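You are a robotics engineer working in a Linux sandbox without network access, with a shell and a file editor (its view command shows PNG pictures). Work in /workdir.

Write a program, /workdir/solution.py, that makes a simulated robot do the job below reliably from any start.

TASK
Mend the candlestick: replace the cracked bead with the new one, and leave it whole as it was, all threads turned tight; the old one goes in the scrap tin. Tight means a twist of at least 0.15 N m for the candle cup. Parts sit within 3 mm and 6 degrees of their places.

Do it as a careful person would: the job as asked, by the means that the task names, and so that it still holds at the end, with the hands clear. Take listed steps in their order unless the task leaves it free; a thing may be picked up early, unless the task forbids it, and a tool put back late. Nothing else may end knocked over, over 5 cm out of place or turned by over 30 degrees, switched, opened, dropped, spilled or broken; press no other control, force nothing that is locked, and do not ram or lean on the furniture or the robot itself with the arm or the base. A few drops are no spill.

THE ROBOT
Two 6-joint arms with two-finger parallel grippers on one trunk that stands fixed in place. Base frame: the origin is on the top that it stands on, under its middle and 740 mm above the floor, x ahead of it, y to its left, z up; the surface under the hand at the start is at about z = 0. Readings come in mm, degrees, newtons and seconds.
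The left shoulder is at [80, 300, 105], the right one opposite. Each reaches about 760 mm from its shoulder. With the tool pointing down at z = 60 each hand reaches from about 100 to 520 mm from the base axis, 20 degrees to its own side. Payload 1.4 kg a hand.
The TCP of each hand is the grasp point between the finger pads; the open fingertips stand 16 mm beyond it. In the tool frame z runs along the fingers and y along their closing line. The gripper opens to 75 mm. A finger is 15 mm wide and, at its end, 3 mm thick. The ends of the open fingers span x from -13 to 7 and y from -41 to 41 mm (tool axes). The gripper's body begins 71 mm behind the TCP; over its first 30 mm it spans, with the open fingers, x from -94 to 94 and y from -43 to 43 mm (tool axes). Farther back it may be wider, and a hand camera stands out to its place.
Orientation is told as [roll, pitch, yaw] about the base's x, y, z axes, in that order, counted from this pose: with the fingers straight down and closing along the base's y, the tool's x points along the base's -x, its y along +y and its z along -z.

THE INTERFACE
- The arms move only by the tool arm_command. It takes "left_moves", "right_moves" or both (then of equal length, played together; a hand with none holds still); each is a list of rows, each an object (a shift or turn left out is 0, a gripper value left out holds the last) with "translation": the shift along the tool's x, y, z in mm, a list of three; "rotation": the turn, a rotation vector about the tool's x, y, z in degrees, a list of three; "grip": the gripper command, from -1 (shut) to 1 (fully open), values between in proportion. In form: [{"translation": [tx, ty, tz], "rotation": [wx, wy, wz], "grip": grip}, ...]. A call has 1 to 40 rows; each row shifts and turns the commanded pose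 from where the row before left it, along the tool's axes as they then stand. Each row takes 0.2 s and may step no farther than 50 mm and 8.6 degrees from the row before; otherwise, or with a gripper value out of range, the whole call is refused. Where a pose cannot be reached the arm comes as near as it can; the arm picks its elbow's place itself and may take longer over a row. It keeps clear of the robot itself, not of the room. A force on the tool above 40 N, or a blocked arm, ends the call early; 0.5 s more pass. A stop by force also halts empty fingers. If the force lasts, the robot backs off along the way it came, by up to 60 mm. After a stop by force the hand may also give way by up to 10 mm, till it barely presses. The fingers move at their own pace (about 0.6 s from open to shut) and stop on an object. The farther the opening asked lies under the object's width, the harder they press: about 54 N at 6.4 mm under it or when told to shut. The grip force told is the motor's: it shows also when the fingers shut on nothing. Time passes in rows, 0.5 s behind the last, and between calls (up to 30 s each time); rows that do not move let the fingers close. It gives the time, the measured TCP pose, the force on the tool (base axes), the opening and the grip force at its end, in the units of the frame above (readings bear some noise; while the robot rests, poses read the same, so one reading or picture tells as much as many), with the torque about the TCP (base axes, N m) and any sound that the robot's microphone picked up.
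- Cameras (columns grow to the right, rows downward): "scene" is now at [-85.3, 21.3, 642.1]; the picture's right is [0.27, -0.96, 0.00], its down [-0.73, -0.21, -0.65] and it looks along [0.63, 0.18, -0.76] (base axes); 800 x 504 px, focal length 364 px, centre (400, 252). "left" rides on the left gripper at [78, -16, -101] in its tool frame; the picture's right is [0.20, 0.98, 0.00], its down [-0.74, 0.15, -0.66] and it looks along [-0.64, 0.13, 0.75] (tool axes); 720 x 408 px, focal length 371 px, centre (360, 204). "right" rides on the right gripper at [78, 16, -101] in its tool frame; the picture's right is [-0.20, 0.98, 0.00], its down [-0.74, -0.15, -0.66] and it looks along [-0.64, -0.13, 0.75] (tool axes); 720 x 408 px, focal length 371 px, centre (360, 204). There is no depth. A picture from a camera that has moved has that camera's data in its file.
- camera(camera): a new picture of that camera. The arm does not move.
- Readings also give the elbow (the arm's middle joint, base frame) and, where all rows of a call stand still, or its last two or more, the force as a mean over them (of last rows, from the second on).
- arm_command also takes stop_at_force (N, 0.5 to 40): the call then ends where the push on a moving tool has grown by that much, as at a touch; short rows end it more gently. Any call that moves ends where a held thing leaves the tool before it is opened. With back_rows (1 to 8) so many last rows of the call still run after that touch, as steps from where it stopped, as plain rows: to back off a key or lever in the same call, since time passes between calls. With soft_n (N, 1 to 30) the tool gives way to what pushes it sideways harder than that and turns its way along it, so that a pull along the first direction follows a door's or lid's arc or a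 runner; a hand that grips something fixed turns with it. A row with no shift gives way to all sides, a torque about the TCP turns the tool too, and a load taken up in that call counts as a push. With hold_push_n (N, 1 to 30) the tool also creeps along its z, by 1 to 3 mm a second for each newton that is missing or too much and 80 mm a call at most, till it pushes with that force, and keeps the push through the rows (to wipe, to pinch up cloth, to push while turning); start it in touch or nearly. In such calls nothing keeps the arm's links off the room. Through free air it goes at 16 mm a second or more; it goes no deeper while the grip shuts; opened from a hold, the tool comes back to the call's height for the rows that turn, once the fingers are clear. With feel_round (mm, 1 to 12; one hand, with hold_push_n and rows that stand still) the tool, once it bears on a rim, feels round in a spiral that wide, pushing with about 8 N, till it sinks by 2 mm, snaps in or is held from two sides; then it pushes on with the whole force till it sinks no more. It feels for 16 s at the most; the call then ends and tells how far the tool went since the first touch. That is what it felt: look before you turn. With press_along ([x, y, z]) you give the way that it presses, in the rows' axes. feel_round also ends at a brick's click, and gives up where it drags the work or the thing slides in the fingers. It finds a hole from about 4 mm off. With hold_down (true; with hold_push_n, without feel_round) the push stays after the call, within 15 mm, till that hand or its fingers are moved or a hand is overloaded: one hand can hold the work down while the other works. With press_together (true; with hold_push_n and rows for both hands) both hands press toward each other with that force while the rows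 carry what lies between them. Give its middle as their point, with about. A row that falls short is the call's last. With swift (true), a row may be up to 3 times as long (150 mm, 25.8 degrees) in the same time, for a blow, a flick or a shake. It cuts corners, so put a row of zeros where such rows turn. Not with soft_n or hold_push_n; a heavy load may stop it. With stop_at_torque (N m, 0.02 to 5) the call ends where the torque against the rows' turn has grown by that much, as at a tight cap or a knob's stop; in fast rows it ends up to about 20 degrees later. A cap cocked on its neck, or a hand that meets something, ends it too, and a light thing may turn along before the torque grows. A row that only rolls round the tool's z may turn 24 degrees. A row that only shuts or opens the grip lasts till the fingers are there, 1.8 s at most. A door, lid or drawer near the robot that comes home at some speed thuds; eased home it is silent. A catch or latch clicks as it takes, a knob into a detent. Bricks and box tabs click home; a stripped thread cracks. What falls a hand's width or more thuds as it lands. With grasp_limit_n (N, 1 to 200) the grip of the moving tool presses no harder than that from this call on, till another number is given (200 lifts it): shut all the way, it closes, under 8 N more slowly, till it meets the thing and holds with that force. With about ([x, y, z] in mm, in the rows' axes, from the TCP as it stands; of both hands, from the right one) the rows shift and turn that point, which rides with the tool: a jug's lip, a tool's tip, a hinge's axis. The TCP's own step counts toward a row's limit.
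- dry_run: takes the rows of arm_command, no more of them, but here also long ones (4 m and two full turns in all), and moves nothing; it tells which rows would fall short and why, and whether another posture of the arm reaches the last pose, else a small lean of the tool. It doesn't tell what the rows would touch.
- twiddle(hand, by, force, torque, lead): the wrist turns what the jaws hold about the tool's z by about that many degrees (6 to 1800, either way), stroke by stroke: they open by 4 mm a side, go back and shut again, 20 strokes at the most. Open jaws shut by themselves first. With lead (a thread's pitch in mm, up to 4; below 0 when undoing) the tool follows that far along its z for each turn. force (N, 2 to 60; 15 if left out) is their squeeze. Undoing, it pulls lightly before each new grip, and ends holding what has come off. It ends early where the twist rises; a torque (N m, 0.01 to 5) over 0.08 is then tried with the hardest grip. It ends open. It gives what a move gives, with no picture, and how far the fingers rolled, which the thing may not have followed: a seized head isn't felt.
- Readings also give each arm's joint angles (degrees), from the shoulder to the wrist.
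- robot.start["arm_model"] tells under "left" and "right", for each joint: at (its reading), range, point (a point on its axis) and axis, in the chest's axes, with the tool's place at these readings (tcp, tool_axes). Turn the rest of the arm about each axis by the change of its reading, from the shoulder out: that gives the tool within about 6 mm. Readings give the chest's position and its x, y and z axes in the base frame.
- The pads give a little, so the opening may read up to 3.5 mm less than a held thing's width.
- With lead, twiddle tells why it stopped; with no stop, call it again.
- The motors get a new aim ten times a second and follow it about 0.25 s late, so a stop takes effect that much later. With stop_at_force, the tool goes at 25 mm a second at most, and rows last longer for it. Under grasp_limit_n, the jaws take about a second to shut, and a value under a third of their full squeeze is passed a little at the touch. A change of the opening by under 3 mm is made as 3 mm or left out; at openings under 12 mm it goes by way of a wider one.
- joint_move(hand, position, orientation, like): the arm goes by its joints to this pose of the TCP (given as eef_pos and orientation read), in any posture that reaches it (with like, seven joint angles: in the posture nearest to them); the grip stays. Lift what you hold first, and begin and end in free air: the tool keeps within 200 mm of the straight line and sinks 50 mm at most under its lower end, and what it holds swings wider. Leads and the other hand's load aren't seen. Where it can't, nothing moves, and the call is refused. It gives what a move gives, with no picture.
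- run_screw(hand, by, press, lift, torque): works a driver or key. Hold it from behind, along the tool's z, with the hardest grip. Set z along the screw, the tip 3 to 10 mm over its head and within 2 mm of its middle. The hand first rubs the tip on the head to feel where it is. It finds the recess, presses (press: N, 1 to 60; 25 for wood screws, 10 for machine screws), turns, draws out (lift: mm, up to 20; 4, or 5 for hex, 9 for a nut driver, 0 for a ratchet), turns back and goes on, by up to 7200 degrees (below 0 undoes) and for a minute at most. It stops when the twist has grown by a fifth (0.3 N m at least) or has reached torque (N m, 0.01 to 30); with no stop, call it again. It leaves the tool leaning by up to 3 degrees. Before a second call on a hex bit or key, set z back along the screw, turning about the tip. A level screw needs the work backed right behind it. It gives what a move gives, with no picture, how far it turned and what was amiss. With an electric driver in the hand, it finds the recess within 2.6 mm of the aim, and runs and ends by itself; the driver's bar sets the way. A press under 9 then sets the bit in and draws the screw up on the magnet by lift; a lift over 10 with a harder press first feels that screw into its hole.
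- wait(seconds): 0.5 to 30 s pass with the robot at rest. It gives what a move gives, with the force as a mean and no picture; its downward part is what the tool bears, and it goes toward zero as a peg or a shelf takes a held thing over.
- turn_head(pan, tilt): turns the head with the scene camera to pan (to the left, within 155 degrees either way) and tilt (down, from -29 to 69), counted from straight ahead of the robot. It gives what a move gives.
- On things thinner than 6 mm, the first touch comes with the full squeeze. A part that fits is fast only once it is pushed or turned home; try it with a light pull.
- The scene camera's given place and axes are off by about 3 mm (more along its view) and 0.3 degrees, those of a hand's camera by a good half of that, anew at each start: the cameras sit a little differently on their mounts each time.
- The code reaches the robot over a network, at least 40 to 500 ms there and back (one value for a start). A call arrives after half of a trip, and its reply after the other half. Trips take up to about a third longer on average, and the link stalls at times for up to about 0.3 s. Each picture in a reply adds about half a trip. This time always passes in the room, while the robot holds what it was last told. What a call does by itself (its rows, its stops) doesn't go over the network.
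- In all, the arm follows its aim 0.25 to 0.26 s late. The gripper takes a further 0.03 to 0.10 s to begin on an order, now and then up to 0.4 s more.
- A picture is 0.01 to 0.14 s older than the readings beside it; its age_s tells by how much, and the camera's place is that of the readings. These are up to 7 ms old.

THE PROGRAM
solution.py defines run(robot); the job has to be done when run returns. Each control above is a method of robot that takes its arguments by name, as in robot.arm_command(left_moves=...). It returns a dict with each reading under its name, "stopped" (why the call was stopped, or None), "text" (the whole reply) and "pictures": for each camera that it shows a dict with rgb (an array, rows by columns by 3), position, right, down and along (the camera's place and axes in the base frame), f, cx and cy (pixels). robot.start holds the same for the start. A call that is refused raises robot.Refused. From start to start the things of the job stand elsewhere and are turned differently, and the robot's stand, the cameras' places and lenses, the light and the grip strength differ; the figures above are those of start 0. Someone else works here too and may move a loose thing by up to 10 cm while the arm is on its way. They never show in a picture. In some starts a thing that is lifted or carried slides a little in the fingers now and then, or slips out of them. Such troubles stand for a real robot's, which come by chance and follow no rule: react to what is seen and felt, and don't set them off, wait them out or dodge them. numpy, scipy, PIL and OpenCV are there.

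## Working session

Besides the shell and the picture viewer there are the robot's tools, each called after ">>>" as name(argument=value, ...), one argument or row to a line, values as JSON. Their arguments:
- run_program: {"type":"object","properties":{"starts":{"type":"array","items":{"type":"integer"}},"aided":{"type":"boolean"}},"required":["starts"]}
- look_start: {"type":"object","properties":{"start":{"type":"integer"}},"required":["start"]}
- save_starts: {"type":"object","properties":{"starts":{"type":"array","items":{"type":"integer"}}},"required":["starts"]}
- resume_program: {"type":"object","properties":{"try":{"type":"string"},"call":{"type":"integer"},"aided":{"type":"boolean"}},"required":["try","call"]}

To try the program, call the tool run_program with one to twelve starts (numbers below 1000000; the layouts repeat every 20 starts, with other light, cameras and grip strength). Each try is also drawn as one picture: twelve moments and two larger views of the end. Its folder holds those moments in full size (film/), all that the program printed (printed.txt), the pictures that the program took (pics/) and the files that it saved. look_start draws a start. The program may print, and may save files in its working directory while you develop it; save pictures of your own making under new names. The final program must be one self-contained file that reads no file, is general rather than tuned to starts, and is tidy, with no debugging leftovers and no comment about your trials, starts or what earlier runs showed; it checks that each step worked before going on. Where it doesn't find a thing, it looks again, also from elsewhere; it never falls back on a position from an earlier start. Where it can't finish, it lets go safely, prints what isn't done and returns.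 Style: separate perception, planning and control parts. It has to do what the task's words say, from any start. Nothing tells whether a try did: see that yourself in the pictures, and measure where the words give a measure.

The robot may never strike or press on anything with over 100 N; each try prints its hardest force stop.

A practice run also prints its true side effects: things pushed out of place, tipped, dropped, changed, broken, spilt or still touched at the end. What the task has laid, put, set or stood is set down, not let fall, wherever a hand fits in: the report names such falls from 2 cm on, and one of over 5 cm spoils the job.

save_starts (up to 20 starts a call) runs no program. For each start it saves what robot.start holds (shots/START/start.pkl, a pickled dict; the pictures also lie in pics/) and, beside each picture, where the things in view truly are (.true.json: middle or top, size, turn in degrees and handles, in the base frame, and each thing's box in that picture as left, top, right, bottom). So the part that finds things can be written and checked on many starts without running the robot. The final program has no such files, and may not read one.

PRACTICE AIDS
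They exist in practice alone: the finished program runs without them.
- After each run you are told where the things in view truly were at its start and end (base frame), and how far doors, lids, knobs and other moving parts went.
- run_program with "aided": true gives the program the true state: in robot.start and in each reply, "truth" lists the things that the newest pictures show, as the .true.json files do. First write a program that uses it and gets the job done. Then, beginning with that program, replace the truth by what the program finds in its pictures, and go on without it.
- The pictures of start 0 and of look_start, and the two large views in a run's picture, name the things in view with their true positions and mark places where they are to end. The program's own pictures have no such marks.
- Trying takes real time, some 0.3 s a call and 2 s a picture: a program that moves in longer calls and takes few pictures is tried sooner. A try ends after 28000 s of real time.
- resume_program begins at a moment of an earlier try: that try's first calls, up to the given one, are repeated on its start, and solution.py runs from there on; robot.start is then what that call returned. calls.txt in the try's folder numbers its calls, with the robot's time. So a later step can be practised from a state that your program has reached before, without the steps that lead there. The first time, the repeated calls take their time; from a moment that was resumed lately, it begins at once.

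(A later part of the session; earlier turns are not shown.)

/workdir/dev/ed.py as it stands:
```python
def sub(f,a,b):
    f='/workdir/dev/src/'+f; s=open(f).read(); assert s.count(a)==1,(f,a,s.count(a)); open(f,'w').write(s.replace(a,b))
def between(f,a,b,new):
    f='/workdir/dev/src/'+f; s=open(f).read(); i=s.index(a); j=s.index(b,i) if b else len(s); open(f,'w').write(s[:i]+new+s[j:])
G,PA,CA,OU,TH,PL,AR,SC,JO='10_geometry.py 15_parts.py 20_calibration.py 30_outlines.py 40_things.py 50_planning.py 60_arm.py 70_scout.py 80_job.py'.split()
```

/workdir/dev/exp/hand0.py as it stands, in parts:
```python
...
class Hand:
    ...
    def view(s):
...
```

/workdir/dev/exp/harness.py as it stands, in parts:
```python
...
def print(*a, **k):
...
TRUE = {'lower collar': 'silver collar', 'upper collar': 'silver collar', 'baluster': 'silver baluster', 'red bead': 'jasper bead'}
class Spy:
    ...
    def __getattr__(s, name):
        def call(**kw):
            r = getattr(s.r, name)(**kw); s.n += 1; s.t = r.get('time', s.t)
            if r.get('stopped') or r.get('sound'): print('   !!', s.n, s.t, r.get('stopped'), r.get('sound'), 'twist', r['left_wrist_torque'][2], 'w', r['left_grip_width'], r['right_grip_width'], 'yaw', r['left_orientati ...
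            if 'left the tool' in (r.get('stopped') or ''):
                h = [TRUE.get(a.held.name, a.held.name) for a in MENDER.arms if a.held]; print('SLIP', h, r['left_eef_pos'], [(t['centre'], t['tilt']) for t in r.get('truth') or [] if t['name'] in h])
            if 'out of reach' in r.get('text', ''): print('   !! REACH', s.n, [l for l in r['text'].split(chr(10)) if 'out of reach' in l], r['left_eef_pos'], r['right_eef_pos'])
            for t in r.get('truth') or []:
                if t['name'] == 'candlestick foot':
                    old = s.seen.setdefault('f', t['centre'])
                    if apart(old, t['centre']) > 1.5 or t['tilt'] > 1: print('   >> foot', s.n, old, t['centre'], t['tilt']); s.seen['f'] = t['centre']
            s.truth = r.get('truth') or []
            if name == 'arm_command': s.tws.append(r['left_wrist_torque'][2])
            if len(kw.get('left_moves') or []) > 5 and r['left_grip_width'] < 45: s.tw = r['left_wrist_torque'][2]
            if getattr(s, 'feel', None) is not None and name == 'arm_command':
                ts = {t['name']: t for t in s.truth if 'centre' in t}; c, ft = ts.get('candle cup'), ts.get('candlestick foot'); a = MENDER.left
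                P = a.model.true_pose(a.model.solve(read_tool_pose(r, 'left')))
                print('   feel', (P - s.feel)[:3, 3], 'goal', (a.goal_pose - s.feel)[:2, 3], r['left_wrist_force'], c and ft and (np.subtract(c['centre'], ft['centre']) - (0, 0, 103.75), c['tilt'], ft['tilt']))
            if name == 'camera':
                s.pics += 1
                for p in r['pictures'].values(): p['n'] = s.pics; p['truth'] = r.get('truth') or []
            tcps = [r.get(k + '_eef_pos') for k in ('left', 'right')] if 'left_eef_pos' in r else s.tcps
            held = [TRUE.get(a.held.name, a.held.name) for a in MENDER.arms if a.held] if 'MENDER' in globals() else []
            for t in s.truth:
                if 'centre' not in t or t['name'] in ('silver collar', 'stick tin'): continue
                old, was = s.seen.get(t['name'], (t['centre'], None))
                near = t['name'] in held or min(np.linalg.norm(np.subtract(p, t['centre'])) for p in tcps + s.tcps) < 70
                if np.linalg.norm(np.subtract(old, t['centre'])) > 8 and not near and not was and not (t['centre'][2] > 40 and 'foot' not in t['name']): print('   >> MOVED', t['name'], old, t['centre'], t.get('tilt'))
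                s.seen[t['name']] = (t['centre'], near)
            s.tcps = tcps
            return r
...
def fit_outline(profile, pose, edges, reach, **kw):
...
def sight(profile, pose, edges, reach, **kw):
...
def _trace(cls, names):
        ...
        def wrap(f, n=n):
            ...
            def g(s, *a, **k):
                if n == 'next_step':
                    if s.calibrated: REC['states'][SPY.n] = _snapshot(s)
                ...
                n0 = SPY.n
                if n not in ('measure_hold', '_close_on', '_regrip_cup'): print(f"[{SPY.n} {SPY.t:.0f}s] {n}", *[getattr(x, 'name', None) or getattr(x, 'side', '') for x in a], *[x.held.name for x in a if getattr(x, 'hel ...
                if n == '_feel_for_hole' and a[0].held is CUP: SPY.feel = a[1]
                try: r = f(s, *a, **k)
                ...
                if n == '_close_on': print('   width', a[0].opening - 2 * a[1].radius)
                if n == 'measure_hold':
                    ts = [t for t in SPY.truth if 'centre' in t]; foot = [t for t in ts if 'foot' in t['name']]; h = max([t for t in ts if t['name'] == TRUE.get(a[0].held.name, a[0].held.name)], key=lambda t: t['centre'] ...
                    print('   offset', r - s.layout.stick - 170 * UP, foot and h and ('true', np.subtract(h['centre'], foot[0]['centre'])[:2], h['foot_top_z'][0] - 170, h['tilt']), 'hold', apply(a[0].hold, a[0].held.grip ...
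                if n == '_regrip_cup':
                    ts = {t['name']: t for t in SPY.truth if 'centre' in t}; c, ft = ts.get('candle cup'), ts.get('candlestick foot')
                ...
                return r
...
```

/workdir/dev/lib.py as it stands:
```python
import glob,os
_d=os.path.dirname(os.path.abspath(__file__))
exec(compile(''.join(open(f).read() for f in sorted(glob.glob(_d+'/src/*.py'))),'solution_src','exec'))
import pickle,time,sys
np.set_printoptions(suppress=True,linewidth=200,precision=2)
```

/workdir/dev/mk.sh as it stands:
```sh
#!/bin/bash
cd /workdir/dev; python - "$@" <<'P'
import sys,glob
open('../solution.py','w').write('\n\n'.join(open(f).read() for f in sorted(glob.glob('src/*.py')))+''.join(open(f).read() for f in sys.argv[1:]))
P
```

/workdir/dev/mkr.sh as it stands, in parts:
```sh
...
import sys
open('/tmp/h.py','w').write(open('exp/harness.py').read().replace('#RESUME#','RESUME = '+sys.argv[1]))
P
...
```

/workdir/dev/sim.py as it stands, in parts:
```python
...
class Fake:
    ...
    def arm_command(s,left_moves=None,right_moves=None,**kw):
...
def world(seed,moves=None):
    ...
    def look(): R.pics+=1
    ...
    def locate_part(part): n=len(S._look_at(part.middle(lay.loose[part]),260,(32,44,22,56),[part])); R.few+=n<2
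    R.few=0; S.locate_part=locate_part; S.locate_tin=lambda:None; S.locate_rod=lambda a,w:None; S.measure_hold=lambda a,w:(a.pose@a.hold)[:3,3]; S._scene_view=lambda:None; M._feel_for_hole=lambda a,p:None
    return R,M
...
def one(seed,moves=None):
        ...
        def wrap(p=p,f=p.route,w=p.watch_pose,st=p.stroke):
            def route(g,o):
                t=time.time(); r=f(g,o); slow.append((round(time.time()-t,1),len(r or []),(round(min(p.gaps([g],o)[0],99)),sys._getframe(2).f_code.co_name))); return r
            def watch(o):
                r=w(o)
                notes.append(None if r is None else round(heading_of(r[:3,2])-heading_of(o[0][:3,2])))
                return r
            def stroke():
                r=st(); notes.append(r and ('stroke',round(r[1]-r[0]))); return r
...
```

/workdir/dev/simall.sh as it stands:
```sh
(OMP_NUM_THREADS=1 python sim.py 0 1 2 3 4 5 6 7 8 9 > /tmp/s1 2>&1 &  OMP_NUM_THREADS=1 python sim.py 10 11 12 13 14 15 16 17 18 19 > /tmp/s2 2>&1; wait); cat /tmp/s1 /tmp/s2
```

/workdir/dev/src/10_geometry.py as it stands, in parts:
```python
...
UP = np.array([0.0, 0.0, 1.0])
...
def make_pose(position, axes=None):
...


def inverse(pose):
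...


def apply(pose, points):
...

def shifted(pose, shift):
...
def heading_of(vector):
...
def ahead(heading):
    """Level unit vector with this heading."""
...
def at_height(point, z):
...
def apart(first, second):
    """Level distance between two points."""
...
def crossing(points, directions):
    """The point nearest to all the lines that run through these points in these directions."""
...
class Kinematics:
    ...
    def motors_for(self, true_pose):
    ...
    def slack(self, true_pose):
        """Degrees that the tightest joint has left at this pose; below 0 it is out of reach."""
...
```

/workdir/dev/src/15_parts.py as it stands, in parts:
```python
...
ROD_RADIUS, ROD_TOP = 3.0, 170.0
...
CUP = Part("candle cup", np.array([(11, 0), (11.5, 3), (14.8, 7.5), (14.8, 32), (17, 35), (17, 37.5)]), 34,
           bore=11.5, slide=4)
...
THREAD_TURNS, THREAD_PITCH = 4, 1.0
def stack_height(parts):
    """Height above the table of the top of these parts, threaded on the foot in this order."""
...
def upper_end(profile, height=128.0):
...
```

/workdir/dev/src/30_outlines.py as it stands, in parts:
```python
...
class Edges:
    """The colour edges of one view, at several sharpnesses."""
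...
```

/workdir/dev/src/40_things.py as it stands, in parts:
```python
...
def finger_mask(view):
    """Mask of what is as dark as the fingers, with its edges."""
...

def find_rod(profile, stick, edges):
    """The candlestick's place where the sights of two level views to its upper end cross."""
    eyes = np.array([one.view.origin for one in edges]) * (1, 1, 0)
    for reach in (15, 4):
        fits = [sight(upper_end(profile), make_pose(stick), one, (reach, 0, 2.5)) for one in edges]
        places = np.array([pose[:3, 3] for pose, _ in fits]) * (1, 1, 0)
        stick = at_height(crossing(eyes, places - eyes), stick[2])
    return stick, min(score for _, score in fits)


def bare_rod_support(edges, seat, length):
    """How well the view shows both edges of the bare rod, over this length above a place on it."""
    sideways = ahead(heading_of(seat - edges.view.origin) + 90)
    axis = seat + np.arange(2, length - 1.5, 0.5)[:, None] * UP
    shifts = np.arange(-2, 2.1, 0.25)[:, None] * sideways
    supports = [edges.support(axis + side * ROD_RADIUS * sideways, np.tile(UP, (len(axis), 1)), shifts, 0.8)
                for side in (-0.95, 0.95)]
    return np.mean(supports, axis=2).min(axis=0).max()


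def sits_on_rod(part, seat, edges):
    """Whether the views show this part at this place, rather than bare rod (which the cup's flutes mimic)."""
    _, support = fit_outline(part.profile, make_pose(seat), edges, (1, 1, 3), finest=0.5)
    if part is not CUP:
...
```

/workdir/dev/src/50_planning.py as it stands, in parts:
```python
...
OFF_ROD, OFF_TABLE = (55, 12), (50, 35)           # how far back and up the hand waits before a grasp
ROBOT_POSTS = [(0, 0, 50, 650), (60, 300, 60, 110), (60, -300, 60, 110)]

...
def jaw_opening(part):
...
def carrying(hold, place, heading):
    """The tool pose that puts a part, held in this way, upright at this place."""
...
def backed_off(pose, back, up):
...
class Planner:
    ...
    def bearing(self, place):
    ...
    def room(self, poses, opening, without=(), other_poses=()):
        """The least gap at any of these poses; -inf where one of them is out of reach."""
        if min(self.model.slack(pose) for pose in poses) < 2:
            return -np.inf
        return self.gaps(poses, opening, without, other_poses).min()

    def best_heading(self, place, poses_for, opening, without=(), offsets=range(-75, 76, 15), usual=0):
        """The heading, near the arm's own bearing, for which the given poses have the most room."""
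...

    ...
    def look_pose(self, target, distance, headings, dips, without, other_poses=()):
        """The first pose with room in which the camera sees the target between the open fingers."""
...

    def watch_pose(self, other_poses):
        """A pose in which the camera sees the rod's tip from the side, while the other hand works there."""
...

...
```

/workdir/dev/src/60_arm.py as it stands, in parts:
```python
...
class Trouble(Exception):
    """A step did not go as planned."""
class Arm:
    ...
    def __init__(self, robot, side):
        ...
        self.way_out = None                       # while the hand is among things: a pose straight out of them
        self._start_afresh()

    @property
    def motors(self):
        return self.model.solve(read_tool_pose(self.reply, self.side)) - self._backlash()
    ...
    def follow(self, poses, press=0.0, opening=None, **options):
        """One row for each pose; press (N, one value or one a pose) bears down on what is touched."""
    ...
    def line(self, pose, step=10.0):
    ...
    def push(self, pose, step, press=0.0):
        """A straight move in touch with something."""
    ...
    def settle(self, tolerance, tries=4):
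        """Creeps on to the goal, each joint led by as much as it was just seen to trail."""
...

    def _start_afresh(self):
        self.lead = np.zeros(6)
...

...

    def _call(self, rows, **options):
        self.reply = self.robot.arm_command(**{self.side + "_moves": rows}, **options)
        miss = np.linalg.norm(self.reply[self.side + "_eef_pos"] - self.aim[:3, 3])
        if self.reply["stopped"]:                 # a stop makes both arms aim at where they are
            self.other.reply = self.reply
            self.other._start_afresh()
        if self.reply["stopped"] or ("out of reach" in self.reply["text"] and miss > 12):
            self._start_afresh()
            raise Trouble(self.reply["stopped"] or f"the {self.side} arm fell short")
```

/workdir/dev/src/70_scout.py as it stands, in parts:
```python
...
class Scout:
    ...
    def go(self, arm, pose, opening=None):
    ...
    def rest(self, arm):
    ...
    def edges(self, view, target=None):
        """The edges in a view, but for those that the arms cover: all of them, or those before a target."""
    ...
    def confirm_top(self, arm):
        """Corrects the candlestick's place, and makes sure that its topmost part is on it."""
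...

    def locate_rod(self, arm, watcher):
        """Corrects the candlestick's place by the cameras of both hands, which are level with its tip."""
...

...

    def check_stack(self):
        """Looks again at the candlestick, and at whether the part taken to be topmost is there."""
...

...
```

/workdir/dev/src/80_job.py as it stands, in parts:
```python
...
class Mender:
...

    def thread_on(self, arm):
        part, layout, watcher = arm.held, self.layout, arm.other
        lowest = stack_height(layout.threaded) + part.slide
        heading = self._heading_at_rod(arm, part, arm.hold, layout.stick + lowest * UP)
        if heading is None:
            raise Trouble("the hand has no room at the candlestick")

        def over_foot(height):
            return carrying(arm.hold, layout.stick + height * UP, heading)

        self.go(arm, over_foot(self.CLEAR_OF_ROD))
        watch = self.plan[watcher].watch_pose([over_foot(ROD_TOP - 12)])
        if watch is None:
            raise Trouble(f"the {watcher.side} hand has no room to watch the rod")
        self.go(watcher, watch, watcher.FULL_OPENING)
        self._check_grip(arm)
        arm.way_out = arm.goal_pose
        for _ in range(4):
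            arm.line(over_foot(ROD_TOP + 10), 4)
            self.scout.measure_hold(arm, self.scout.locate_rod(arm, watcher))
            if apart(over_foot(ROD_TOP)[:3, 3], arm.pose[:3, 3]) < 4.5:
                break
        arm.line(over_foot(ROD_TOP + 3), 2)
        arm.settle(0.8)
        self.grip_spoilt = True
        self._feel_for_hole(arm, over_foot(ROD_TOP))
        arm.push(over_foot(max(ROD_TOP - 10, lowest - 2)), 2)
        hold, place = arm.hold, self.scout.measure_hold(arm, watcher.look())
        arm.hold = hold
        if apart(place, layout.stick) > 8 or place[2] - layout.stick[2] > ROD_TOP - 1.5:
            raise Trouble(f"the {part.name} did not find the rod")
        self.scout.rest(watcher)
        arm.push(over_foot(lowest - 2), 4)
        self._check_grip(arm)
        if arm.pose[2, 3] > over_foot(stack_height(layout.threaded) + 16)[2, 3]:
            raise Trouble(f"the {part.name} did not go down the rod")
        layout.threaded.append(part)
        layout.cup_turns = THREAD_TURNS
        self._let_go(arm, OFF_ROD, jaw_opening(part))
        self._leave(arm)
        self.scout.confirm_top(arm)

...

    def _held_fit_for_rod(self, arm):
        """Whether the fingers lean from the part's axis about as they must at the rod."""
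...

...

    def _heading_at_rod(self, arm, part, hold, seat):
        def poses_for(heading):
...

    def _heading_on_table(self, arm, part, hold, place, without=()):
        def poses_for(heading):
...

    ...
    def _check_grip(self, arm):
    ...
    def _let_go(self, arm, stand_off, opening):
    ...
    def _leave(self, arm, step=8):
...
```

```bash
cd /workdir/dev; cat > /tmp/e.py <<'P'
from ed import *
between(TH,'def find_rod(','def bare_rod_support','''def find_rod(profile, stick, edges):
    """The candlestick's place where the sights of two level views to its upper end cross.

    Its height is that which the second view gives it.
    """
    eyes, level = np.array([one.view.origin for one in edges]) * (1, 1, 0), stick[2]
    for reach in (15, 4):
        fits = [sight(upper_end(profile), make_pose(at_height(stick, level)), one, (reach, 0, 4.5)) for one in edges]
        places = np.array([pose[:3, 3] for pose, _ in fits])
        stick = at_height(crossing(eyes, places * (1, 1, 0) - eyes), places[1, 2])
    return stick, min(score for _, score in fits)


def find_in_jaws(part, pose, own_view, side_view):
    """The pose of a held part by a view from the side, and by the hand's own view for its place across."""
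    own, side = (Edges(view, finger_mask(view)) for view in (own_view, side_view))
    pose, score = fit_outline(part.profile, pose, [side], (13, 0, 9), trust=0.5)
    places = np.array([sight(part.profile, pose, own, (3, 0, 3))[0][:3, 3], pose[:3, 3]]) * (1, 1, 0)
    eyes = np.array([own_view.origin, side_view.origin]) * (1, 1, 0)
    return shifted(pose, (crossing(eyes, places - eyes) - places[1]) / 2), score


''')
between(SC,'    def locate_rod(','    def check_stack','''    def locate_at_tip(self, arm):
        """The candlestick's place and the held part's pose, by both hands' cameras, level with the rod's tip."""
        layout, views = self.layout, [arm.look(), arm.other.look()]
        stick, score = find_rod(layout.profile, layout.stick, [self.edges(view, layout.stick) for view in views])
        if score < self.FAIR_FIT:
            raise Trouble("the candlestick is not where it was")
        pose, score = find_in_jaws(arm.held, arm.pose @ arm.hold, *views)
        if score < self.FAINT_FIT:
            raise Trouble(f"the {arm.held.name} is not seen in the jaws")
        return at_height(stick, layout.stick[2]), shifted(pose, (layout.stick - stick)[2] * UP)

''')
between(JO,'    def thread_on(','    def _held_fit_for_rod','''    def thread_on(self, arm):
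        part, layout, watcher = arm.held, self.layout, arm.other
        lowest = stack_height(layout.threaded) + part.slide
        heading = self._heading_at_rod(arm, part, arm.hold, layout.stick + lowest * UP, watched=True)
        if heading is None:
            raise Trouble("the hands have no room at the candlestick")

        def over_foot(height):
            return carrying(arm.hold, layout.stick + height * UP, heading)

        self.go(arm, over_foot(self.CLEAR_OF_ROD))
        watch = self.plan[watcher].watch_pose(over_foot(ROD_TOP - 12))
        if watch is None:
            raise Trouble(f"the {watcher.side} hand has no room to watch the rod")
        self.go(watcher, watch, watcher.FULL_OPENING)
        self._check_grip(arm)
        arm.way_out = arm.goal_pose
        for _ in range(4):
            arm.line(over_foot(ROD_TOP + 10), 4)
            layout.stick, pose = self.scout.locate_at_tip(arm)
            arm.hold = inverse(arm.pose) @ pose
            if apart(pose[:3, 3], layout.stick) < 4.5:
                break
        arm.line(over_foot(ROD_TOP + 3), 2)
        arm.settle(0.8)
        self.grip_spoilt = True
        self._feel_for_hole(arm, over_foot(ROD_TOP))
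        arm.push(over_foot(max(ROD_TOP - 12, lowest - 2)), 2)
        stick, pose = self.scout.locate_at_tip(arm)
        if apart(pose[:3, 3], stick) > 6 or pose[2, 3] - stick[2] > ROD_TOP - 2:
            raise Trouble(f"the {part.name} did not find the rod")
        self.scout.rest(watcher)
        arm.push(over_foot(lowest - 2), 4)
        self._check_grip(arm)
        if arm.pose[2, 3] > over_foot(stack_height(layout.threaded) + 16)[2, 3]:
            raise Trouble(f"the {part.name} did not go down the rod")
        layout.threaded.append(part)
        layout.cup_turns = THREAD_TURNS
        self._let_go(arm, OFF_ROD, jaw_opening(part))
        self._leave(arm)
        self.scout.confirm_top(arm)

    def _feel_for_hole(self, arm, on_tip):
        """Rubs the held part lightly to and fro over the rod's tip until it sinks on to the rod."""
        arm.follow([shifted(on_tip, -z * UP) for z in (-1, 0, 1, 1, 1, 1)], press=[0, 0, 0, 1, 2.5, 4])
        angle, lag = heading_of(arm.pose[:3, 3] - on_tip[:3, 3]), 1.0
        sunk, sinking = (-2.5, 2.8) if arm.held is CUP else (-7, 4.5)
        for count, turn in enumerate([180, 160, 140, 170, 120] * 3):
            height = arm.pose[2, 3] - on_tip[2, 3]
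            if apart(arm.pose[:3, 3], on_tip[:3, 3]) > 9:
                break
            if height < sunk:
                return
            sunk = max(sunk, height - sinking)
            angle, radius = angle + turn, 2.8 + count / 10
            arm.push(shifted(on_tip, (radius + lag) * ahead(angle) + min(height, 0) * UP), 2.5, press=4)
            lag = np.clip(lag + 0.6 * (radius - (arm.pose - on_tip)[:3, 3] @ ahead(angle)), 0, 4.5)
        raise Trouble(f"the {arm.held.name} did not find the rod")

''')
between(JO,'    def _heading_at_rod(','    def _heading_on_table','''    def _heading_at_rod(self, arm, part, hold, seat, watched=False):
        def poses_for(heading):
            seated = carrying(hold, seat, heading)
            return [seated, backed_off(seated, *OFF_ROD), carrying(hold, at_height(seat, self.CLEAR_OF_ROD), heading)]

        def blindness(heading):
            watch = self.plan[arm.other].watch_pose(carrying(hold, at_height(seat, ROD_TOP - 12), heading))
            return 50 if watch is None else 80 * max(-ahead(heading_of(watch[:3, 2])) @ ahead(heading) - 0.6, 0)

        return self.plan[arm].best_heading(seat, poses_for, jaw_opening(part), ["stack"],
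                                           drawback=blindness if watched else None)

''')
between(PL,'    def best_heading(','    def route','''    def best_heading(self, place, poses_for, opening, without=(), offsets=range(-75, 76, 15), usual=0, drawback=None):
        """The heading, near the arm's own bearing, for which the given poses have the most room."""
        merits = {}
        for offset in offsets:
            heading = self.bearing(place) + offset
            room = self.room(poses_for(heading), opening, without)
            if room > 8:
                merits[heading] = min(room, 25) - 0.1 * abs(offset - usual) - (drawback(heading) if drawback else 0)
        return max(merits, key=merits.get, default=None)

''')
between(PL,'    def watch_pose(','    def stroke','''    def watch_pose(self, working):
        """A pose in which the camera sees the rod's tip from the side, while the other hand has this pose there."""
        target = self.layout.stick + 150 * UP
        headings = self.bearing(target) + np.arange(-60, 61, 10)
        along = {heading: ahead(heading) @ ahead(heading_of(working[:3, 2])) for heading in headings}
        headings = sorted((h for h in headings if -0.88 < along[h] < 0.35), key=lambda h: abs(along[h] + 0.3))
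        poses = (self.look_pose(target, distance, [heading], (12, 24, 2), ["stack"], [working])
                 for heading in headings for distance in (240, 200, 280))
        return next((pose for pose in poses if pose is not None), None)

''')
sub(PL,'''        if min(self.model.slack(pose) for pose in poses) < 2:
            return -np.inf''','''        if min(self.model.slack(pose) for pose in poses) < 2 or any(map(self.arm.has_failed_at, poses)):
            return -np.inf''')
sub(PL,'''ROBOT_POSTS = [(0, 0, 50, 650), (60, 300, 60, 110), (60, -300, 60, 110)]''','''ROBOT_POSTS = [(0, 0, 50, 650), (60, 300, 60, 110), (60, -300, 60, 110), (60, 235, 45, 6), (60, -235, 45, 6)]''')
sub(AR,'''        self._start_afresh()

    @property
    def motors''','''        self.failures = []                        # the motors' angles of goals that the arm did not get to
        self._start_afresh()

    @property
    def motors''')
sub(AR,'''    def _start_afresh(self):''','''    def has_failed_at(self, pose):
        return any(np.abs(self.model.motors_for(pose) - goal).max() < 10 for goal in self.failures)

    def _start_afresh(self):''')
between(AR,'    def _call(',None,'''    def _call(self, rows, **options):
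        self.reply = self.robot.arm_command(**{self.side + "_moves": rows}, **options)
        stop = self.reply["stopped"]
        miss = np.linalg.norm(self.reply[self.side + "_eef_pos"] - self.aim[:3, 3])
        fell_short = "out of reach" in self.reply["text"] and miss > 12
        if stop:                                  # a stop makes both arms aim at where they are
            self.other.reply = self.reply
            self.other._start_afresh()
        if fell_short or "blocked" in (stop or ""):
            self.failures.append(self.goal)
        if stop or fell_short:
            self._start_afresh()
            raise Trouble(stop or f"the {self.side} arm fell short")
''')
s=open('sim.py').read()
s=s.replace("S.locate_rod=lambda a,w:None; S.measure_hold=lambda a,w:(a.pose@a.hold)[:3,3];","S.locate_at_tip=lambda a:(lay.stick,a.pose@a.hold);")
s=s.replace("notes.append(None if r is None else round(heading_of(r[:3,2])-heading_of(o[0][:3,2])))","if sys._getframe(1).f_code.co_name=='thread_on': notes.append(None if r is None else round(heading_of(r[:3,2])-heading_of(o[:3,2])))")
open('sim.py','w').write(s)
s=open('exp/harness.py').read()
i=s.index("                if n == 'measure_hold':"); j=s.index("                if n == '_regrip_cup':")
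s=s[:i]+"""                if n == 'locate_at_tip':
                    ts = [t for t in SPY.truth if 'centre' in t]; foot = [t for t in ts if 'foot' in t['name']]; h = max([t for t in ts if t['name'] == TRUE.get(a[0].held.name, a[0].held.name)], key=lambda t: t['centre'][2], default=None)
                    print('   offset', r[1][:3, 3] - r[0] - 170 * UP, foot and h and ('true', np.subtract(h['centre'], foot[0]['centre'])[:2], h['centre'][2] - a[0].held.height / 2 - 170, h['tilt']), 'hold', apply(inverse(a[0].pose) @ r[1], a[0].held.grip_height * UP))
"""+s[j:]
s=s.replace("'measure_hold'","'locate_at_tip'").replace("if n == '_feel_for_hole' and a[0].held is CUP: SPY.feel = a[1]","if n == '_feel_for_hole': SPY.feel = a[1]")
s=s.replace("c, ft = ts.get('candle cup'), ts.get('candlestick foot'); a = MENDER.left","a = MENDER.left; c, ft = max([t for t in s.truth if a.held and t['name'] == TRUE.get(a.held.name, a.held.name)], key=lambda t: t['centre'][2], default=None), ts.get('candlestick foot')")
s=s.replace("- (0, 0, 103.75), c['tilt']","- (0, 0, 85 + a.held.height / 2), c['tilt']")
open('exp/harness.py','w').write(s)
P
./py /tmp/e.py; cat /tmp/s1 /tmp/s2 | cut -c1-150; time bash simall.sh | cut -c1-200
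```

```text
0 [310. 150.] ok 380 3377 60 few 0 [('stroke', 100), 107, 107, 112, 112, 112, 112, 112, ('stroke', 100)] slowest (0.9, 3, (38, 'take_from_rod')) legs 
1 [226. -52.] ok 389 3344 59 few 1 [('stroke', 100), 111, 111, 111, 111, 111, 111, 111, ('stroke', 100)] slowest (0.4, 2, (97, 'rest')) legs 2 gap (18
2 [193. 152.] ok 387 3528 56 few 0 [('stroke', 100), 227, 112, 112, 112, 107, 117, 122, ('stroke', 100)] slowest (0.4, 3, (40, 'take_from_rod')) legs 
3 [127. 107.] ok 400 3679 59 few 1 [('stroke', 100), 256, 142, 142, 142, 147, 147, 212, ('stroke', 100)] slowest (1.6, 3, (40, 'take_from_rod')) legs 
4 [243.  39.] ok 376 3282 60 few 0 [('stroke', 100), 107, 107, 107, 107, 107, 117, 107, ('stroke', 100)] slowest (0.5, 2, (42, 'park')) legs 2 gap (19
5 [313. 192.] ok 379 3404 60 few 0 [('stroke', 100), 106, 111, 111, 106, 106, 116, 106, ('stroke', 100)] slowest (0.4, 2, (35, 'take_from_rod')) legs 
6 [342. 126.] ok 376 3322 60 few 0 [('stroke', 100), 108, 108, 108, 108, 108, 108, 108, ('stroke', 100)] slowest (0.5, 2, (27, 'thread_on')) legs 2 ga
7 [318. 116.] ok 381 3380 60 few 0 [('stroke', 100), 104, 104, 104, 104, 104, 114, 104, ('stroke', 100)] slowest (0.8, 3, (41, 'take_from_rod')) legs 
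8 [206. 147.] ok 386 3451 56 few 0 [('stroke', 100), 108, 108, 108, 148, 103, 113, 118, ('stroke', 100)] slowest (1.6, 3, (32, 'take_from_rod')) legs 
9 [168.  94.] ok 371 3570 56 few 0 [('stroke', 100), 242, 242, 227, 227, 227, 212, 212, ('stroke', 100)] slowest (0.5, 2, (27, 'thread_on')) legs 2 ga
10 [179.  68.] ok 405 3618 64 few 0 [('stroke', 100), 225, 225, 120, 120, 135, 135, 135, ('stroke', 100)] slowest (0.5, 3, (38, 'take_from_rod')) legs
11 [202.  73.] ok 389 3527 60 few 0 [('stroke', 100), 217, 217, 112, 112, 127, 127, 127, ('stroke', 100)] slowest (0.3, 2, (69, '_look_at')) legs 2 ga
12 [235.  59.] ok 388 3423 63 few 1 [('stroke', 100), 103, 103, 108, 108, 108, 108, 108, ('stroke', 100)] slowest (0.4, 2, (42, 'take_from_rod')) legs
13 [342. 137.] ok 382 3329 60 few 0 [('stroke', 100), 107, 107, 107, 107, 107, 117, 107, ('stroke', 100)] slowest (0.6, 3, (48, 'take_from_rod')) legs
14 [294. 161.] ok 399 3502 64 few 0 [('stroke', 100), 104, 104, 109, 109, 104, 114, 104, ('stroke', 100)] slowest (1.1, 3, (34, 'take_from_rod')) legs
15 [179.   0.] ok 417 3321 60 few 0 [('stroke', 80), 127, 127, 127, 127, 127, 127, 127, ('stroke', 80)] slowest (0.3, 2, (27, 'put_in_tin')) legs 2 ga
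16 [384. 106.] ok 379 3265 58 few 2 [('stroke', 100), 112, 112, 112, 112, 112, 112, 112, ('stroke', 100)] slowest (0.5, 2, (23, 'thread_on')) legs 2 g
17 [280.  71.] ok 377 3274 60 few 0 [('stroke', 100), 105, 105, 105, 105, 105, 115, 105, ('stroke', 100)] slowest (0.4, 2, (40, 'take_from_rod')) legs
18 [390.  93.] ok 379 3245 58 few 2 [('stroke', 100), 112, 112, 112, 112, 112, 112, 112, ('stroke', 100)] slowest (0.7, 2, (27, 'park')) legs 2 gap (7
19 [322.  50.] ok 387 3449 63 few 1 [('stroke', 100), 107, 107, 107, 107, 107, 117, 107, ('stroke', 100)] slowest (0.4, 2, (45, 'park')) legs 2 gap (1
0 [310. 150.] ok 380 3378 53 few 0 [('stroke', 100), 107, 107, 112, 112, 112, 112, 112, ('stroke', 100)] slowest (0.9, 3, (38, 'take_from_rod')) legs 3 gap (19, '_look_at') 16
1 [226. -52.] ok 389 3345 52 few 1 [('stroke', 100), 111, 111, 111, 111, 111, 111, 111, ('stroke', 100)] slowest (0.4, 2, (22, 'thread_on')) legs 2 gap (18, '_look_at') 14
2 [193. 152.] ok 388 3519 49 few 0 [('stroke', 100), 107, 112, 112, 112, 107, 117, 122, ('stroke', 100)] slowest (0.7, 3, (40, 'take_from_rod')) legs 3 gap (17, 'take_from_table') 16
3 [127. 107.] ok 404 3820 52 few 1 [('stroke', 100), 256, 257, 257, 257, 242, 242, 147, ('stroke', 100)] slowest (1.0, 3, (40, 'take_from_rod')) legs 3 gap (17, '_look_at') 20
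4 [243.  39.] ok 376 3279 53 few 0 [('stroke', 100), 107, 107, 107, 107, 107, 107, 107, ('stroke', 100)] slowest (0.2, 2, (45, 'park')) legs 2 gap (19, 'take_from_table') 11
5 [313. 192.] ok 379 3401 53 few 0 [('stroke', 100), 106, 111, 111, 106, 106, 106, 106, ('stroke', 100)] slowest (0.4, 2, (35, 'take_from_rod')) legs 2 gap (21, 'take_from_table') 17
6 [342. 126.] ok 376 3323 53 few 0 [('stroke', 100), 108, 108, 108, 108, 108, 108, 108, ('stroke', 100)] slowest (0.3, 2, (45, 'park')) legs 2 gap (16, 'park') 13
7 [318. 116.] ok 381 3375 53 few 0 [('stroke', 100), 104, 104, 104, 104, 104, 104, 104, ('stroke', 100)] slowest (0.3, 3, (41, 'take_from_rod')) legs 3 gap (17, '_look_at') 14
8 [206. 147.] ok 386 3456 49 few 0 [('stroke', 100), 108, 108, 108, 108, 103, 103, 118, ('stroke', 100)] slowest (1.4, 3, (32, 'take_from_rod')) legs 3 gap (16, 'thread_on') 17
9 [168.  94.] ok 377 3469 49 few 0 [('stroke', 100), 242, 242, 112, 107, 107, 107, 107, ('stroke', 100)] slowest (0.2, 2, (45, 'park')) legs 2 gap (14, '_reach_for_cup') 8
10 [179.  68.] ok 405 3568 57 few 0 [('stroke', 100), 105, 105, 120, 120, 120, 120, 120, ('stroke', 100)] slowest (0.8, 2, (74, '_look_at')) legs 3 gap (17, '_look_at') 20
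11 [202.  73.] ok 389 3464 53 few 0 [('stroke', 100), 107, 107, 112, 112, 127, 127, 127, ('stroke', 100)] slowest (0.7, 2, (71, '_look_at')) legs 2 gap (18, 'take_from_table') 16
12 [235.  59.] ok 388 3424 56 few 1 [('stroke', 100), 103, 103, 108, 108, 108, 108, 108, ('stroke', 100)] slowest (0.3, 2, (42, 'take_from_rod')) legs 2 gap (18, 'take_from_table') 14
13 [342. 137.] ok 382 3324 53 few 0 [('stroke', 100), 107, 107, 107, 107, 107, 107, 107, ('stroke', 100)] slowest (0.3, 3, (48, 'take_from_rod')) legs 3 gap (20, 'take_from_table') 14
14 [294. 161.] ok 399 3499 57 few 0 [('stroke', 100), 104, 104, 109, 109, 104, 104, 104, ('stroke', 100)] slowest (0.8, 3, (34, 'take_from_rod')) legs 3 gap (5, 'park') 16
15 [179.   0.] ok 417 3307 53 few 0 [('stroke', 80), 117, 117, 117, 117, 117, 117, 117, ('stroke', 80)] slowest (0.3, 2, (27, 'thread_on')) legs 2 gap (19, 'take_from_table') 14
16 [384. 106.] ok 379 3266 51 few 2 [('stroke', 100), 112, 112, 112, 112, 112, 112, 112, ('stroke', 100)] slowest (0.3, 2, (27, 'thread_on')) legs 2 gap (22, '_hold_foot') 12
17 [280.  71.] ok 377 3269 53 few 0 [('stroke', 100), 105, 105, 105, 105, 105, 105, 105, ('stroke', 100)] slowest (0.4, 2, (39, 'take_from_rod')) legs 2 gap (18, 'take_from_table') 14
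18 [390.  93.] ok 379 3246 51 few 2 [('stroke', 100), 112, 112, 112, 112, 112, 112, 112, ('stroke', 100)] slowest (0.2, 2, (45, 'park')) legs 2 gap (7, 'take_from_table') 8
19 [322.  50.] ok 387 3444 56 few 1 [('stroke', 100), 107, 107, 107, 107, 107, 107, 107, ('stroke', 100)] slowest (0.4, 2, (23, 'thread_on')) legs 2 gap (16, 'park') 15
real	2m27.588s
user	4m44.366s
sys	0m3.223s
```

```bash
cd /workdir/dev; ./mk.sh exp/harness.py
```

```text
(no output)
```

>>> run_program(
  starts=[31,32,33,34,35,36,37,38],
  aided=true,
)

```text
start 31: the program ran to its end; ended at 1387 s after 569 calls; force stops 0; side effects: none; picture: runs/042_start31/film.png
truly, at the start (base frame, mm): candlestick foot middle [202.0, 73.0, 85.0], turned -68.0 degrees; new bead middle [275.0, 310.0, 22.0], turned -90.0 degrees; silver collar middle [202.0, 73.0, 70.0], turned -68.0 degrees; silver baluster middle [202.0, 73.0, 96.0], turned -68.0 degrees; silver collar middle [202.0, 73.0, 122.0], turned -68.0 degrees; drip pan middle [202.0, 73.0, 155.0], turned -68.0 degrees; candle cup middle [202.0, 73.0, 180.0], turned -68.0 degrees; cracked bead middle [202.0, 73.0, 50.0], turned -68.0 degrees; stick tin top [323.0, -113.0, 4.0], turned -98.0 degrees; black bead pad middle [275.0, 310.0, 4.0], turned -90.0 degrees; candlestick leaflet middle [534.0, 188.0, 133.0], turned -81.0 degrees; scrap tin middle [323.0, -113.0, 14.0], turned -98.0 degrees
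truly, at the end (base frame, mm): candlestick foot middle [202.0, 73.0, 85.0], turned -66.0 degrees; new bead middle [201.0, 73.0, 50.0], turned -63.0 degrees; silver collar middle [202.0, 73.0, 70.0], turned -9.0 degrees; silver baluster middle [202.0, 72.0, 96.0], turned -56.0 degrees; silver collar middle [202.0, 72.0, 122.0], turned -52.0 degrees; jasper bead middle [202.0, 72.0, 138.0], turned -36.0 degrees; drip pan middle [202.0, 72.0, 155.0], turned -38.0 degrees; candle cup middle [202.0, 73.0, 180.0], turned -114.0 degrees; cracked bead middle [310.0, -120.0, 18.0], turned -100.0 degrees; stick tin top [323.0, -113.0, 4.0], turned -98.0 degrees; black bead pad middle [275.0, 310.0, 4.0], turned -90.0 degrees; candlestick leaflet middle [534.0, 188.0, 133.0], turned -81.0 degrees; scrap tin middle [323.0, -113.0, 14.0], turned -98.0 degrees
551 Trouble: the left arm fell short.
569 The candlestick is mended, and the cracked bead is in the scrap tin.
569 END 569 1386.0 114 cpu 68

start 32: the program ran to its end; ended at 1576 s after 621 calls; force stops 0; side effects: none; picture: runs/042_start32/film.png
truly, at the start (base frame, mm): candlestick foot middle [235.0, 59.0, 85.0], turned -77.0 degrees; new bead middle [205.0, 332.0, 22.0], turned -91.0 degrees; silver collar middle [235.0, 59.0, 70.0], turned -77.0 degrees; silver baluster middle [235.0, 59.0, 96.0], turned -77.0 degrees; silver collar middle [235.0, 59.0, 122.0], turned -77.0 degrees; drip pan middle [235.0, 59.0, 155.0], turned -77.0 degrees; candle cup middle [235.0, 59.0, 180.0], turned -77.0 degrees; cracked bead middle [235.0, 59.0, 50.0], turned -77.0 degrees; stick tin top [223.0, -110.0, 4.0], turned -93.0 degrees; black bead pad middle [205.0, 332.0, 4.0], turned -91.0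 degrees; candlestick leaflet middle [495.0, 72.0, 133.0], turned -94.0 degrees; scrap tin middle [223.0, -110.0, 14.0], turned -93.0 degrees
truly, at the end (base frame, mm): candlestick foot middle [237.0, 55.0, 85.0], turned -75.0 degrees; new bead middle [237.0, 55.0, 50.0], turned 143.0 degrees; silver collar middle [238.0, 55.0, 70.0], turned -58.0 degrees; silver baluster middle [238.0, 55.0, 96.0], turned -54.0 degrees; silver collar middle [238.0, 55.0, 122.0], turned -72.0 degrees; jasper bead middle [238.0, 55.0, 138.0], turned -41.0 degrees; drip pan middle [238.0, 55.0, 155.0], turned -41.0 degrees; candle cup middle [237.0, 55.0, 180.0], turned -119.0 degrees; cracked bead middle [227.0, -110.0, 20.0], turned -105.0 degrees; stick tin top [223.0, -110.0, 4.0], turned -93.0 degrees; black bead pad middle [205.0, 332.0, 4.0], turned -91.0 degrees; scrap tin middle [223.0, -110.0, 14.0], turned -93.0 degrees
352 Trouble: the baluster is not seen in the jaws.
609 CUP -0.21 -44.0 from 9.0
621 The candlestick is mended, and the cracked bead is in the scrap tin.
621 END 621 1574.6 128 cpu 76

start 33: the program ran to its end; ended at 1280 s after 599 calls; force stops 0; side effects: none; picture: runs/042_start33/film.png
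truly, at the start (base frame, mm): candlestick foot middle [342.0, 137.0, 85.0], turned -89.0 degrees; new bead middle [274.0, 251.0, 22.0], turned -79.0 degrees; silver collar middle [342.0, 137.0, 70.0], turned -89.0 degrees; silver baluster middle [342.0, 137.0, 96.0], turned -89.0 degrees; silver collar middle [342.0, 137.0, 122.0], turned -89.0 degrees; drip pan middle [342.0, 137.0, 155.0], turned -89.0 degrees; candle cup middle [342.0, 137.0, 180.0], turned -89.0 degrees; cracked bead middle [342.0, 137.0, 50.0], turned -89.0 degrees; stick tin top [266.0, -119.0, 4.0], turned -99.0 degrees; black bead pad middle [274.0, 251.0, 4.0], turned -79.0 degrees; candlestick leaflet middle [543.0, 103.0, 133.0], turned -81.0 degrees; scrap tin middle [266.0, -119.0, 14.0], turned -99.0 degrees
truly, at the end (base frame, mm): candlestick foot middle [343.0, 136.0, 85.0], turned -95.0 degrees; new bead middle [343.0, 135.0, 50.0], turned -43.0 degrees; silver collar middle [343.0, 135.0, 70.0], turned -96.0 degrees; silver baluster middle [343.0, 136.0, 96.0], turned -96.0 degrees; silver collar middle [343.0, 136.0, 122.0], turned -82.0 degrees; jasper bead middle [343.0, 135.0, 138.0], turned -82.0 degrees; drip pan middle [343.0, 135.0, 155.0], turned -97.0 degrees; candle cup middle [343.0, 136.0, 180.0], turned -168.0 degrees; cracked bead middle [274.0, -116.0, 21.0], turned -96.0 degrees; stick tin top [267.0, -118.0, 4.0], turned -99.0 degrees; black bead pad middle [274.0, 251.0, 4.0], turned -79.0 degrees; scrap tin middle [267.0, -118.0, 14.0], turned -99.0 degrees
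487 Trouble: the left arm fell short.
588 CUP -0.21 -73.0 from -11.0
599 The candlestick is mended, and the cracked bead is in the scrap tin.
599 END 599 1279.3 119 cpu 75

start 34: the program ran to its end; ended at 1371 s after 623 calls; force stops 0; side effects: none; picture: runs/042_start34/film.png
truly, at the start (base frame, mm): candlestick foot middle [294.0, 161.0, 85.0], turned -28.0 degrees; new bead middle [255.0, 282.0, 22.0], turned -82.0 degrees; silver collar middle [294.0, 161.0, 70.0], turned -28.0 degrees; silver baluster middle [294.0, 161.0, 96.0], turned -28.0 degrees; silver collar middle [294.0, 161.0, 122.0], turned -28.0 degrees; drip pan middle [294.0, 161.0, 155.0], turned -28.0 degrees; candle cup middle [294.0, 161.0, 180.0], turned -28.0 degrees; cracked bead middle [294.0, 161.0, 50.0], turned -28.0 degrees; stick tin top [277.0, -188.0, 4.0], turned -95.0 degrees; black bead pad middle [255.0, 282.0, 4.0], turned -82.0 degrees; scrap tin middle [277.0, -188.0, 14.0], turned -95.0 degrees; candlestick leaflet middle [522.0, -37.0, 133.0], turned -96.0 degrees
truly, at the end (base frame, mm): candlestick foot middle [299.0, 163.0, 85.0], turned -33.0 degrees; new bead middle [299.0, 163.0, 50.0], turned 158.0 degrees; silver collar middle [299.0, 163.0, 70.0], turned -34.0 degrees; silver baluster middle [299.0, 163.0, 96.0], turned -36.0 degrees; silver collar middle [299.0, 162.0, 122.0], turned 51.0 degrees; jasper bead middle [299.0, 162.0, 138.0], turned 40.0 degrees; drip pan middle [299.0, 162.0, 155.0], turned -50.0 degrees; candle cup middle [299.0, 163.0, 180.0], turned -98.0 degrees; cracked bead middle [269.0, -188.0, 18.0], turned -102.0 degrees; stick tin top [277.0, -188.0, 4.0], turned -95.0 degrees; black bead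 pad middle [255.0, 283.0, 4.0], turned -82.0 degrees; scrap tin middle [277.0, -188.0, 14.0], turned -95.0 degrees
342 Trouble: the upper collar is not where it was.
611 CUP -0.23 -65.0 from -4.0
623 The candlestick is mended, and the cracked bead is in the scrap tin.
623 END 623 1370.5 131 cpu 77

start 35: the program ran to its end; ended at 1556 s after 570 calls; force stops 0; side effects: none; picture: runs/042_start35/film.png
truly, at the start (base frame, mm): candlestick foot middle [179.0, 0.0, 85.0], turned -147.0 degrees; new bead middle [299.0, 230.0, 22.0], turned -93.0 degrees; silver collar middle [179.0, 0.0, 70.0], turned -147.0 degrees; silver baluster middle [179.0, 0.0, 96.0], turned -147.0 degrees; silver collar middle [179.0, 0.0, 122.0], turned -147.0 degrees; drip pan middle [179.0, 0.0, 155.0], turned -147.0 degrees; candle cup middle [179.0, 0.0, 180.0], turned -147.0 degrees; cracked bead middle [179.0, 0.0, 50.0], turned -147.0 degrees; stick tin top [313.0, -180.0, 4.0], turned -76.0 degrees; black bead pad middle [299.0, 230.0, 4.0], turned -93.0 degrees; scrap tin middle [313.0, -180.0, 14.0], turned -76.0 degrees; candlestick leaflet middle [597.0, 31.0, 133.0], turned -99.0 degrees
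truly, at the end (base frame, mm): candlestick foot middle [177.0, 2.0, 85.0], turned -147.0 degrees; new bead middle [299.0, 230.0, 22.0], turned -93.0 degrees; silver collar middle [357.0, 437.0, 6.0], turned -51.0 degrees; silver baluster middle [457.0, 142.0, 20.0], turned -98.0 degrees; silver collar middle [390.0, 361.0, 6.0], turned -64.0 degrees; jasper bead middle [433.0, -38.0, 10.0], turned -119.0 degrees; drip pan middle [383.0, 63.0, 7.0], turned -114.0 degrees; candle cup middle [260.0, 105.0, 16.0], turned -127.0 degrees; cracked bead middle [112.0, -296.0, 16.0], turned 21.0 degrees; stick tin top [313.0, -180.0, 4.0], turned -76.0 degrees; black bead pad middle [299.0, 230.0, 4.0], turned -93.0 degrees; scrap tin middle [313.0, -180.0, 14.0], turned -76.0 degrees
185    >> MOVED candle cup [281.0, 80.0, 19.0] [260.0, 105.0, 16.0] 84
243 SLIP ['cracked bead'] [259.7, 432.6, 262.5] [([166.0, -318.0, 17.0], 129)]
243 Trouble: stopped in row 8 (right hand): the held thing left the tool.
253 Trouble: the cracked bead slipped out of the jaws.
291 Trouble: the cracked bead is not where it was.
326 Trouble: the cracked bead is not where it was.
361 Trouble: the cracked bead is not where it was.
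396 Trouble: the cracked bead is not where it was.
431 Trouble: the cracked bead is not where it was.
466 Trouble: the cracked bead is not where it was.
502 Trouble: the hands have no room at the cracked bead.
512 Trouble: the hands have no room at the cracked bead.
521 Trouble: the hands have no room at the cracked bead.
527 Trouble: the cracked bead is not where it was.
560 Trouble: the hands have no room at the cracked bead.
570 Trouble: the hands have no room at the cracked bead.
570 Not done: the new bead is not on the rod; the lower collar is not on the rod; the baluster is not on the rod; the upper collar is not on the rod; the red bead is not on the rod; the drip pan is not on the rod; the candle cup is not on the rod; the cracked bead is not in the scrap tin; the candle cup has not been turned tight.
570 END 570 1555.5 187 cpu 100

start 36: the program ran to its end; ended at 3083 s after 1355 calls; force stops 0; side effects: none; picture: runs/042_start36/film.png
truly, at the start (base frame, mm): candlestick foot middle [384.0, 106.0, 85.0], turned -93.0 degrees; new bead middle [304.0, 286.0, 22.0], turned -90.0 degrees; silver collar middle [384.0, 106.0, 70.0], turned -93.0 degrees; silver baluster middle [384.0, 106.0, 96.0], turned -93.0 degrees; silver collar middle [384.0, 106.0, 122.0], turned -93.0 degrees; drip pan middle [384.0, 106.0, 155.0], turned -93.0 degrees; candle cup middle [384.0, 106.0, 180.0], turned -93.0 degrees; cracked bead middle [384.0, 106.0, 50.0], turned -93.0 degrees; stick tin top [317.0, -98.0, 4.0], turned -97.0 degrees; black bead pad middle [304.0, 286.0, 4.0], turned -90.0 degrees; scrap tin middle [317.0, -98.0, 14.0], turned -97.0 degrees; candlestick leaflet middle [594.0, 30.0, 133.0], turned -98.0 degrees
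truly, at the end (base frame, mm): candlestick foot middle [382.0, 106.0, 85.0], turned -92.0 degrees; new bead middle [382.0, 107.0, 50.0], turned -74.0 degrees; silver collar middle [383.0, 106.0, 70.0], turned -91.0 degrees; silver baluster middle [126.0, 6.0, 14.0], turned -96.0 degrees; silver collar middle [506.0, 410.0, 6.0], turned -46.0 degrees; jasper bead middle [535.0, 318.0, 10.0], turned -57.0 degrees; drip pan middle [368.0, 449.0, 7.0], turned -33.0 degrees; candle cup middle [461.0, 293.0, 19.0], turned -14.0 degrees; cracked bead middle [322.0, -96.0, 20.0], turned -88.0 degrees; stick tin top [317.0, -98.0, 4.0], turned -97.0 degrees; black bead pad middle [304.0, 286.0, 4.0], turned -90.0 degrees; scrap tin middle [317.0, -98.0, 14.0], turned -97.0 degrees
195 SLIP ['silver baluster'] [148.7, 13.5, 133.2] [([108.0, 2.0, 20.0], 121)]
195 Trouble: stopped in row 15 (left hand): the held thing left the tool.
324    >> MOVED candle cup [438.0, 214.0, 19.0] [456.0, 156.0, 19.0] 0
325    >> MOVED candle cup [456.0, 156.0, 19.0] [462.0, 137.0, 19.0] 0
338 Trouble: the baluster was not found.
473 Trouble: the baluster was not found.
652 Trouble: the baluster is not seen in the jaws.
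671 Trouble: the baluster is not seen in the jaws.
684 Trouble: the baluster is not where it was.
717 Trouble: the baluster is not where it was.
804 Trouble: the baluster was not found.
896 Trouble: the baluster was not found.
987 Trouble: the baluster is not where it was.
1077 Trouble: the baluster was not found.
1167 Trouble: the baluster was not found.
1263 Trouble: the baluster is not where it was.
1353 Trouble: the baluster was not found.
1355 Not done: the baluster is not on the rod; the upper collar is not on the rod; the red bead is not on the rod; the drip pan is not on the rod; the candle cup is not on the rod; the candle cup has not been turned tight.
1355 END 1355 3082.7 566 cpu 303

start 37: the program ran to its end; ended at 1227 s after 597 calls; force stops 0; side effects: none; picture: runs/042_start37/film.png
truly, at the start (base frame, mm): candlestick foot middle [280.0, 71.0, 85.0], turned -61.0 degrees; new bead middle [303.0, 229.0, 22.0], turned -80.0 degrees; silver collar middle [280.0, 71.0, 70.0], turned -61.0 degrees; silver baluster middle [280.0, 71.0, 96.0], turned -61.0 degrees; silver collar middle [280.0, 71.0, 122.0], turned -61.0 degrees; drip pan middle [280.0, 71.0, 155.0], turned -61.0 degrees; candle cup middle [280.0, 71.0, 180.0], turned -61.0 degrees; cracked bead middle [280.0, 71.0, 50.0], turned -61.0 degrees; stick tin top [322.0, -234.0, 4.0], turned -65.0 degrees; scrap tin middle [322.0, -234.0, 14.0], turned -65.0 degrees; black bead pad middle [303.0, 229.0, 4.0], turned -80.0 degrees; candlestick leaflet middle [566.0, 67.0, 133.0], turned -108.0 degrees
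truly, at the end (base frame, mm): candlestick foot middle [281.0, 72.0, 85.0], turned -60.0 degrees; new bead middle [281.0, 72.0, 50.0], turned -64.0 degrees; silver collar middle [282.0, 71.0, 70.0], turned -76.0 degrees; silver baluster middle [282.0, 71.0, 96.0], turned -76.0 degrees; silver collar middle [282.0, 72.0, 122.0], turned -62.0 degrees; jasper bead middle [282.0, 71.0, 138.0], turned -63.0 degrees; drip pan middle [282.0, 71.0, 155.0], turned -47.0 degrees; candle cup middle [281.0, 72.0, 180.0], turned -110.0 degrees; cracked bead middle [315.0, -234.0, 18.0], turned -130.0 degrees; stick tin top [322.0, -234.0, 4.0], turned -65.0 degrees; black bead pad middle [303.0, 229.0, 4.0], turned -80.0 degrees; scrap tin middle [322.0, -234.0, 14.0], turned -65.0 degrees
326 Trouble: the baluster is not seen in the jaws.
586 CUP -0.17 -50.0 from 0.0
597 The candlestick is mended, and the cracked bead is in the scrap tin.
597 END 597 1226.4 124 cpu 71

start 38: the program ran to its end; ended at 1158 s after 550 calls; force stops 0; side effects: none; picture: runs/042_start38/film.png
truly, at the start (base frame, mm): candlestick foot middle [390.0, 93.0, 85.0], turned -88.0 degrees; new bead middle [296.0, 288.0, 22.0], turned -82.0 degrees; silver collar middle [390.0, 93.0, 70.0], turned -88.0 degrees; silver baluster middle [390.0, 93.0, 96.0], turned -88.0 degrees; silver collar middle [390.0, 93.0, 122.0], turned -88.0 degrees; jasper bead middle [390.0, 93.0, 138.0], turned -88.0 degrees; drip pan middle [390.0, 93.0, 155.0], turned -88.0 degrees; candle cup middle [390.0, 93.0, 180.0], turned -88.0 degrees; cracked bead middle [390.0, 93.0, 50.0], turned -88.0 degrees; stick tin top [313.0, -137.0, 4.0], turned -94.0 degrees; black bead pad middle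 [296.0, 288.0, 4.0], turned -82.0 degrees; scrap tin middle [313.0, -137.0, 14.0], turned -94.0 degrees; candlestick leaflet middle [597.0, 101.0, 133.0], turned -99.0 degrees
truly, at the end (base frame, mm): candlestick foot middle [394.0, 95.0, 85.0], turned -84.0 degrees; new bead middle [395.0, 95.0, 50.0], turned -65.0 degrees; silver collar middle [395.0, 94.0, 70.0], turned -101.0 degrees; silver baluster middle [395.0, 95.0, 96.0], turned -78.0 degrees; silver collar middle [395.0, 95.0, 122.0], turned -99.0 degrees; jasper bead middle [395.0, 94.0, 138.0], turned -85.0 degrees; drip pan middle [394.0, 95.0, 155.0], turned -70.0 degrees; candle cup middle [394.0, 95.0, 180.0], turned -145.0 degrees; cracked bead middle [314.0, -129.0, 20.0], turned -92.0 degrees; stick tin top [313.0, -137.0, 4.0], turned -94.0 degrees; black bead pad middle [296.0, 288.0, 4.0], turned -82.0 degrees; scrap tin middle [313.0, -137.0, 14.0], turned -94.0 degrees
539 CUP -0.22 -61.0 from -3.0
550 The candlestick is mended, and the cracked bead is in the scrap tin.
550 END 550 1157.0 110 cpu 62
```

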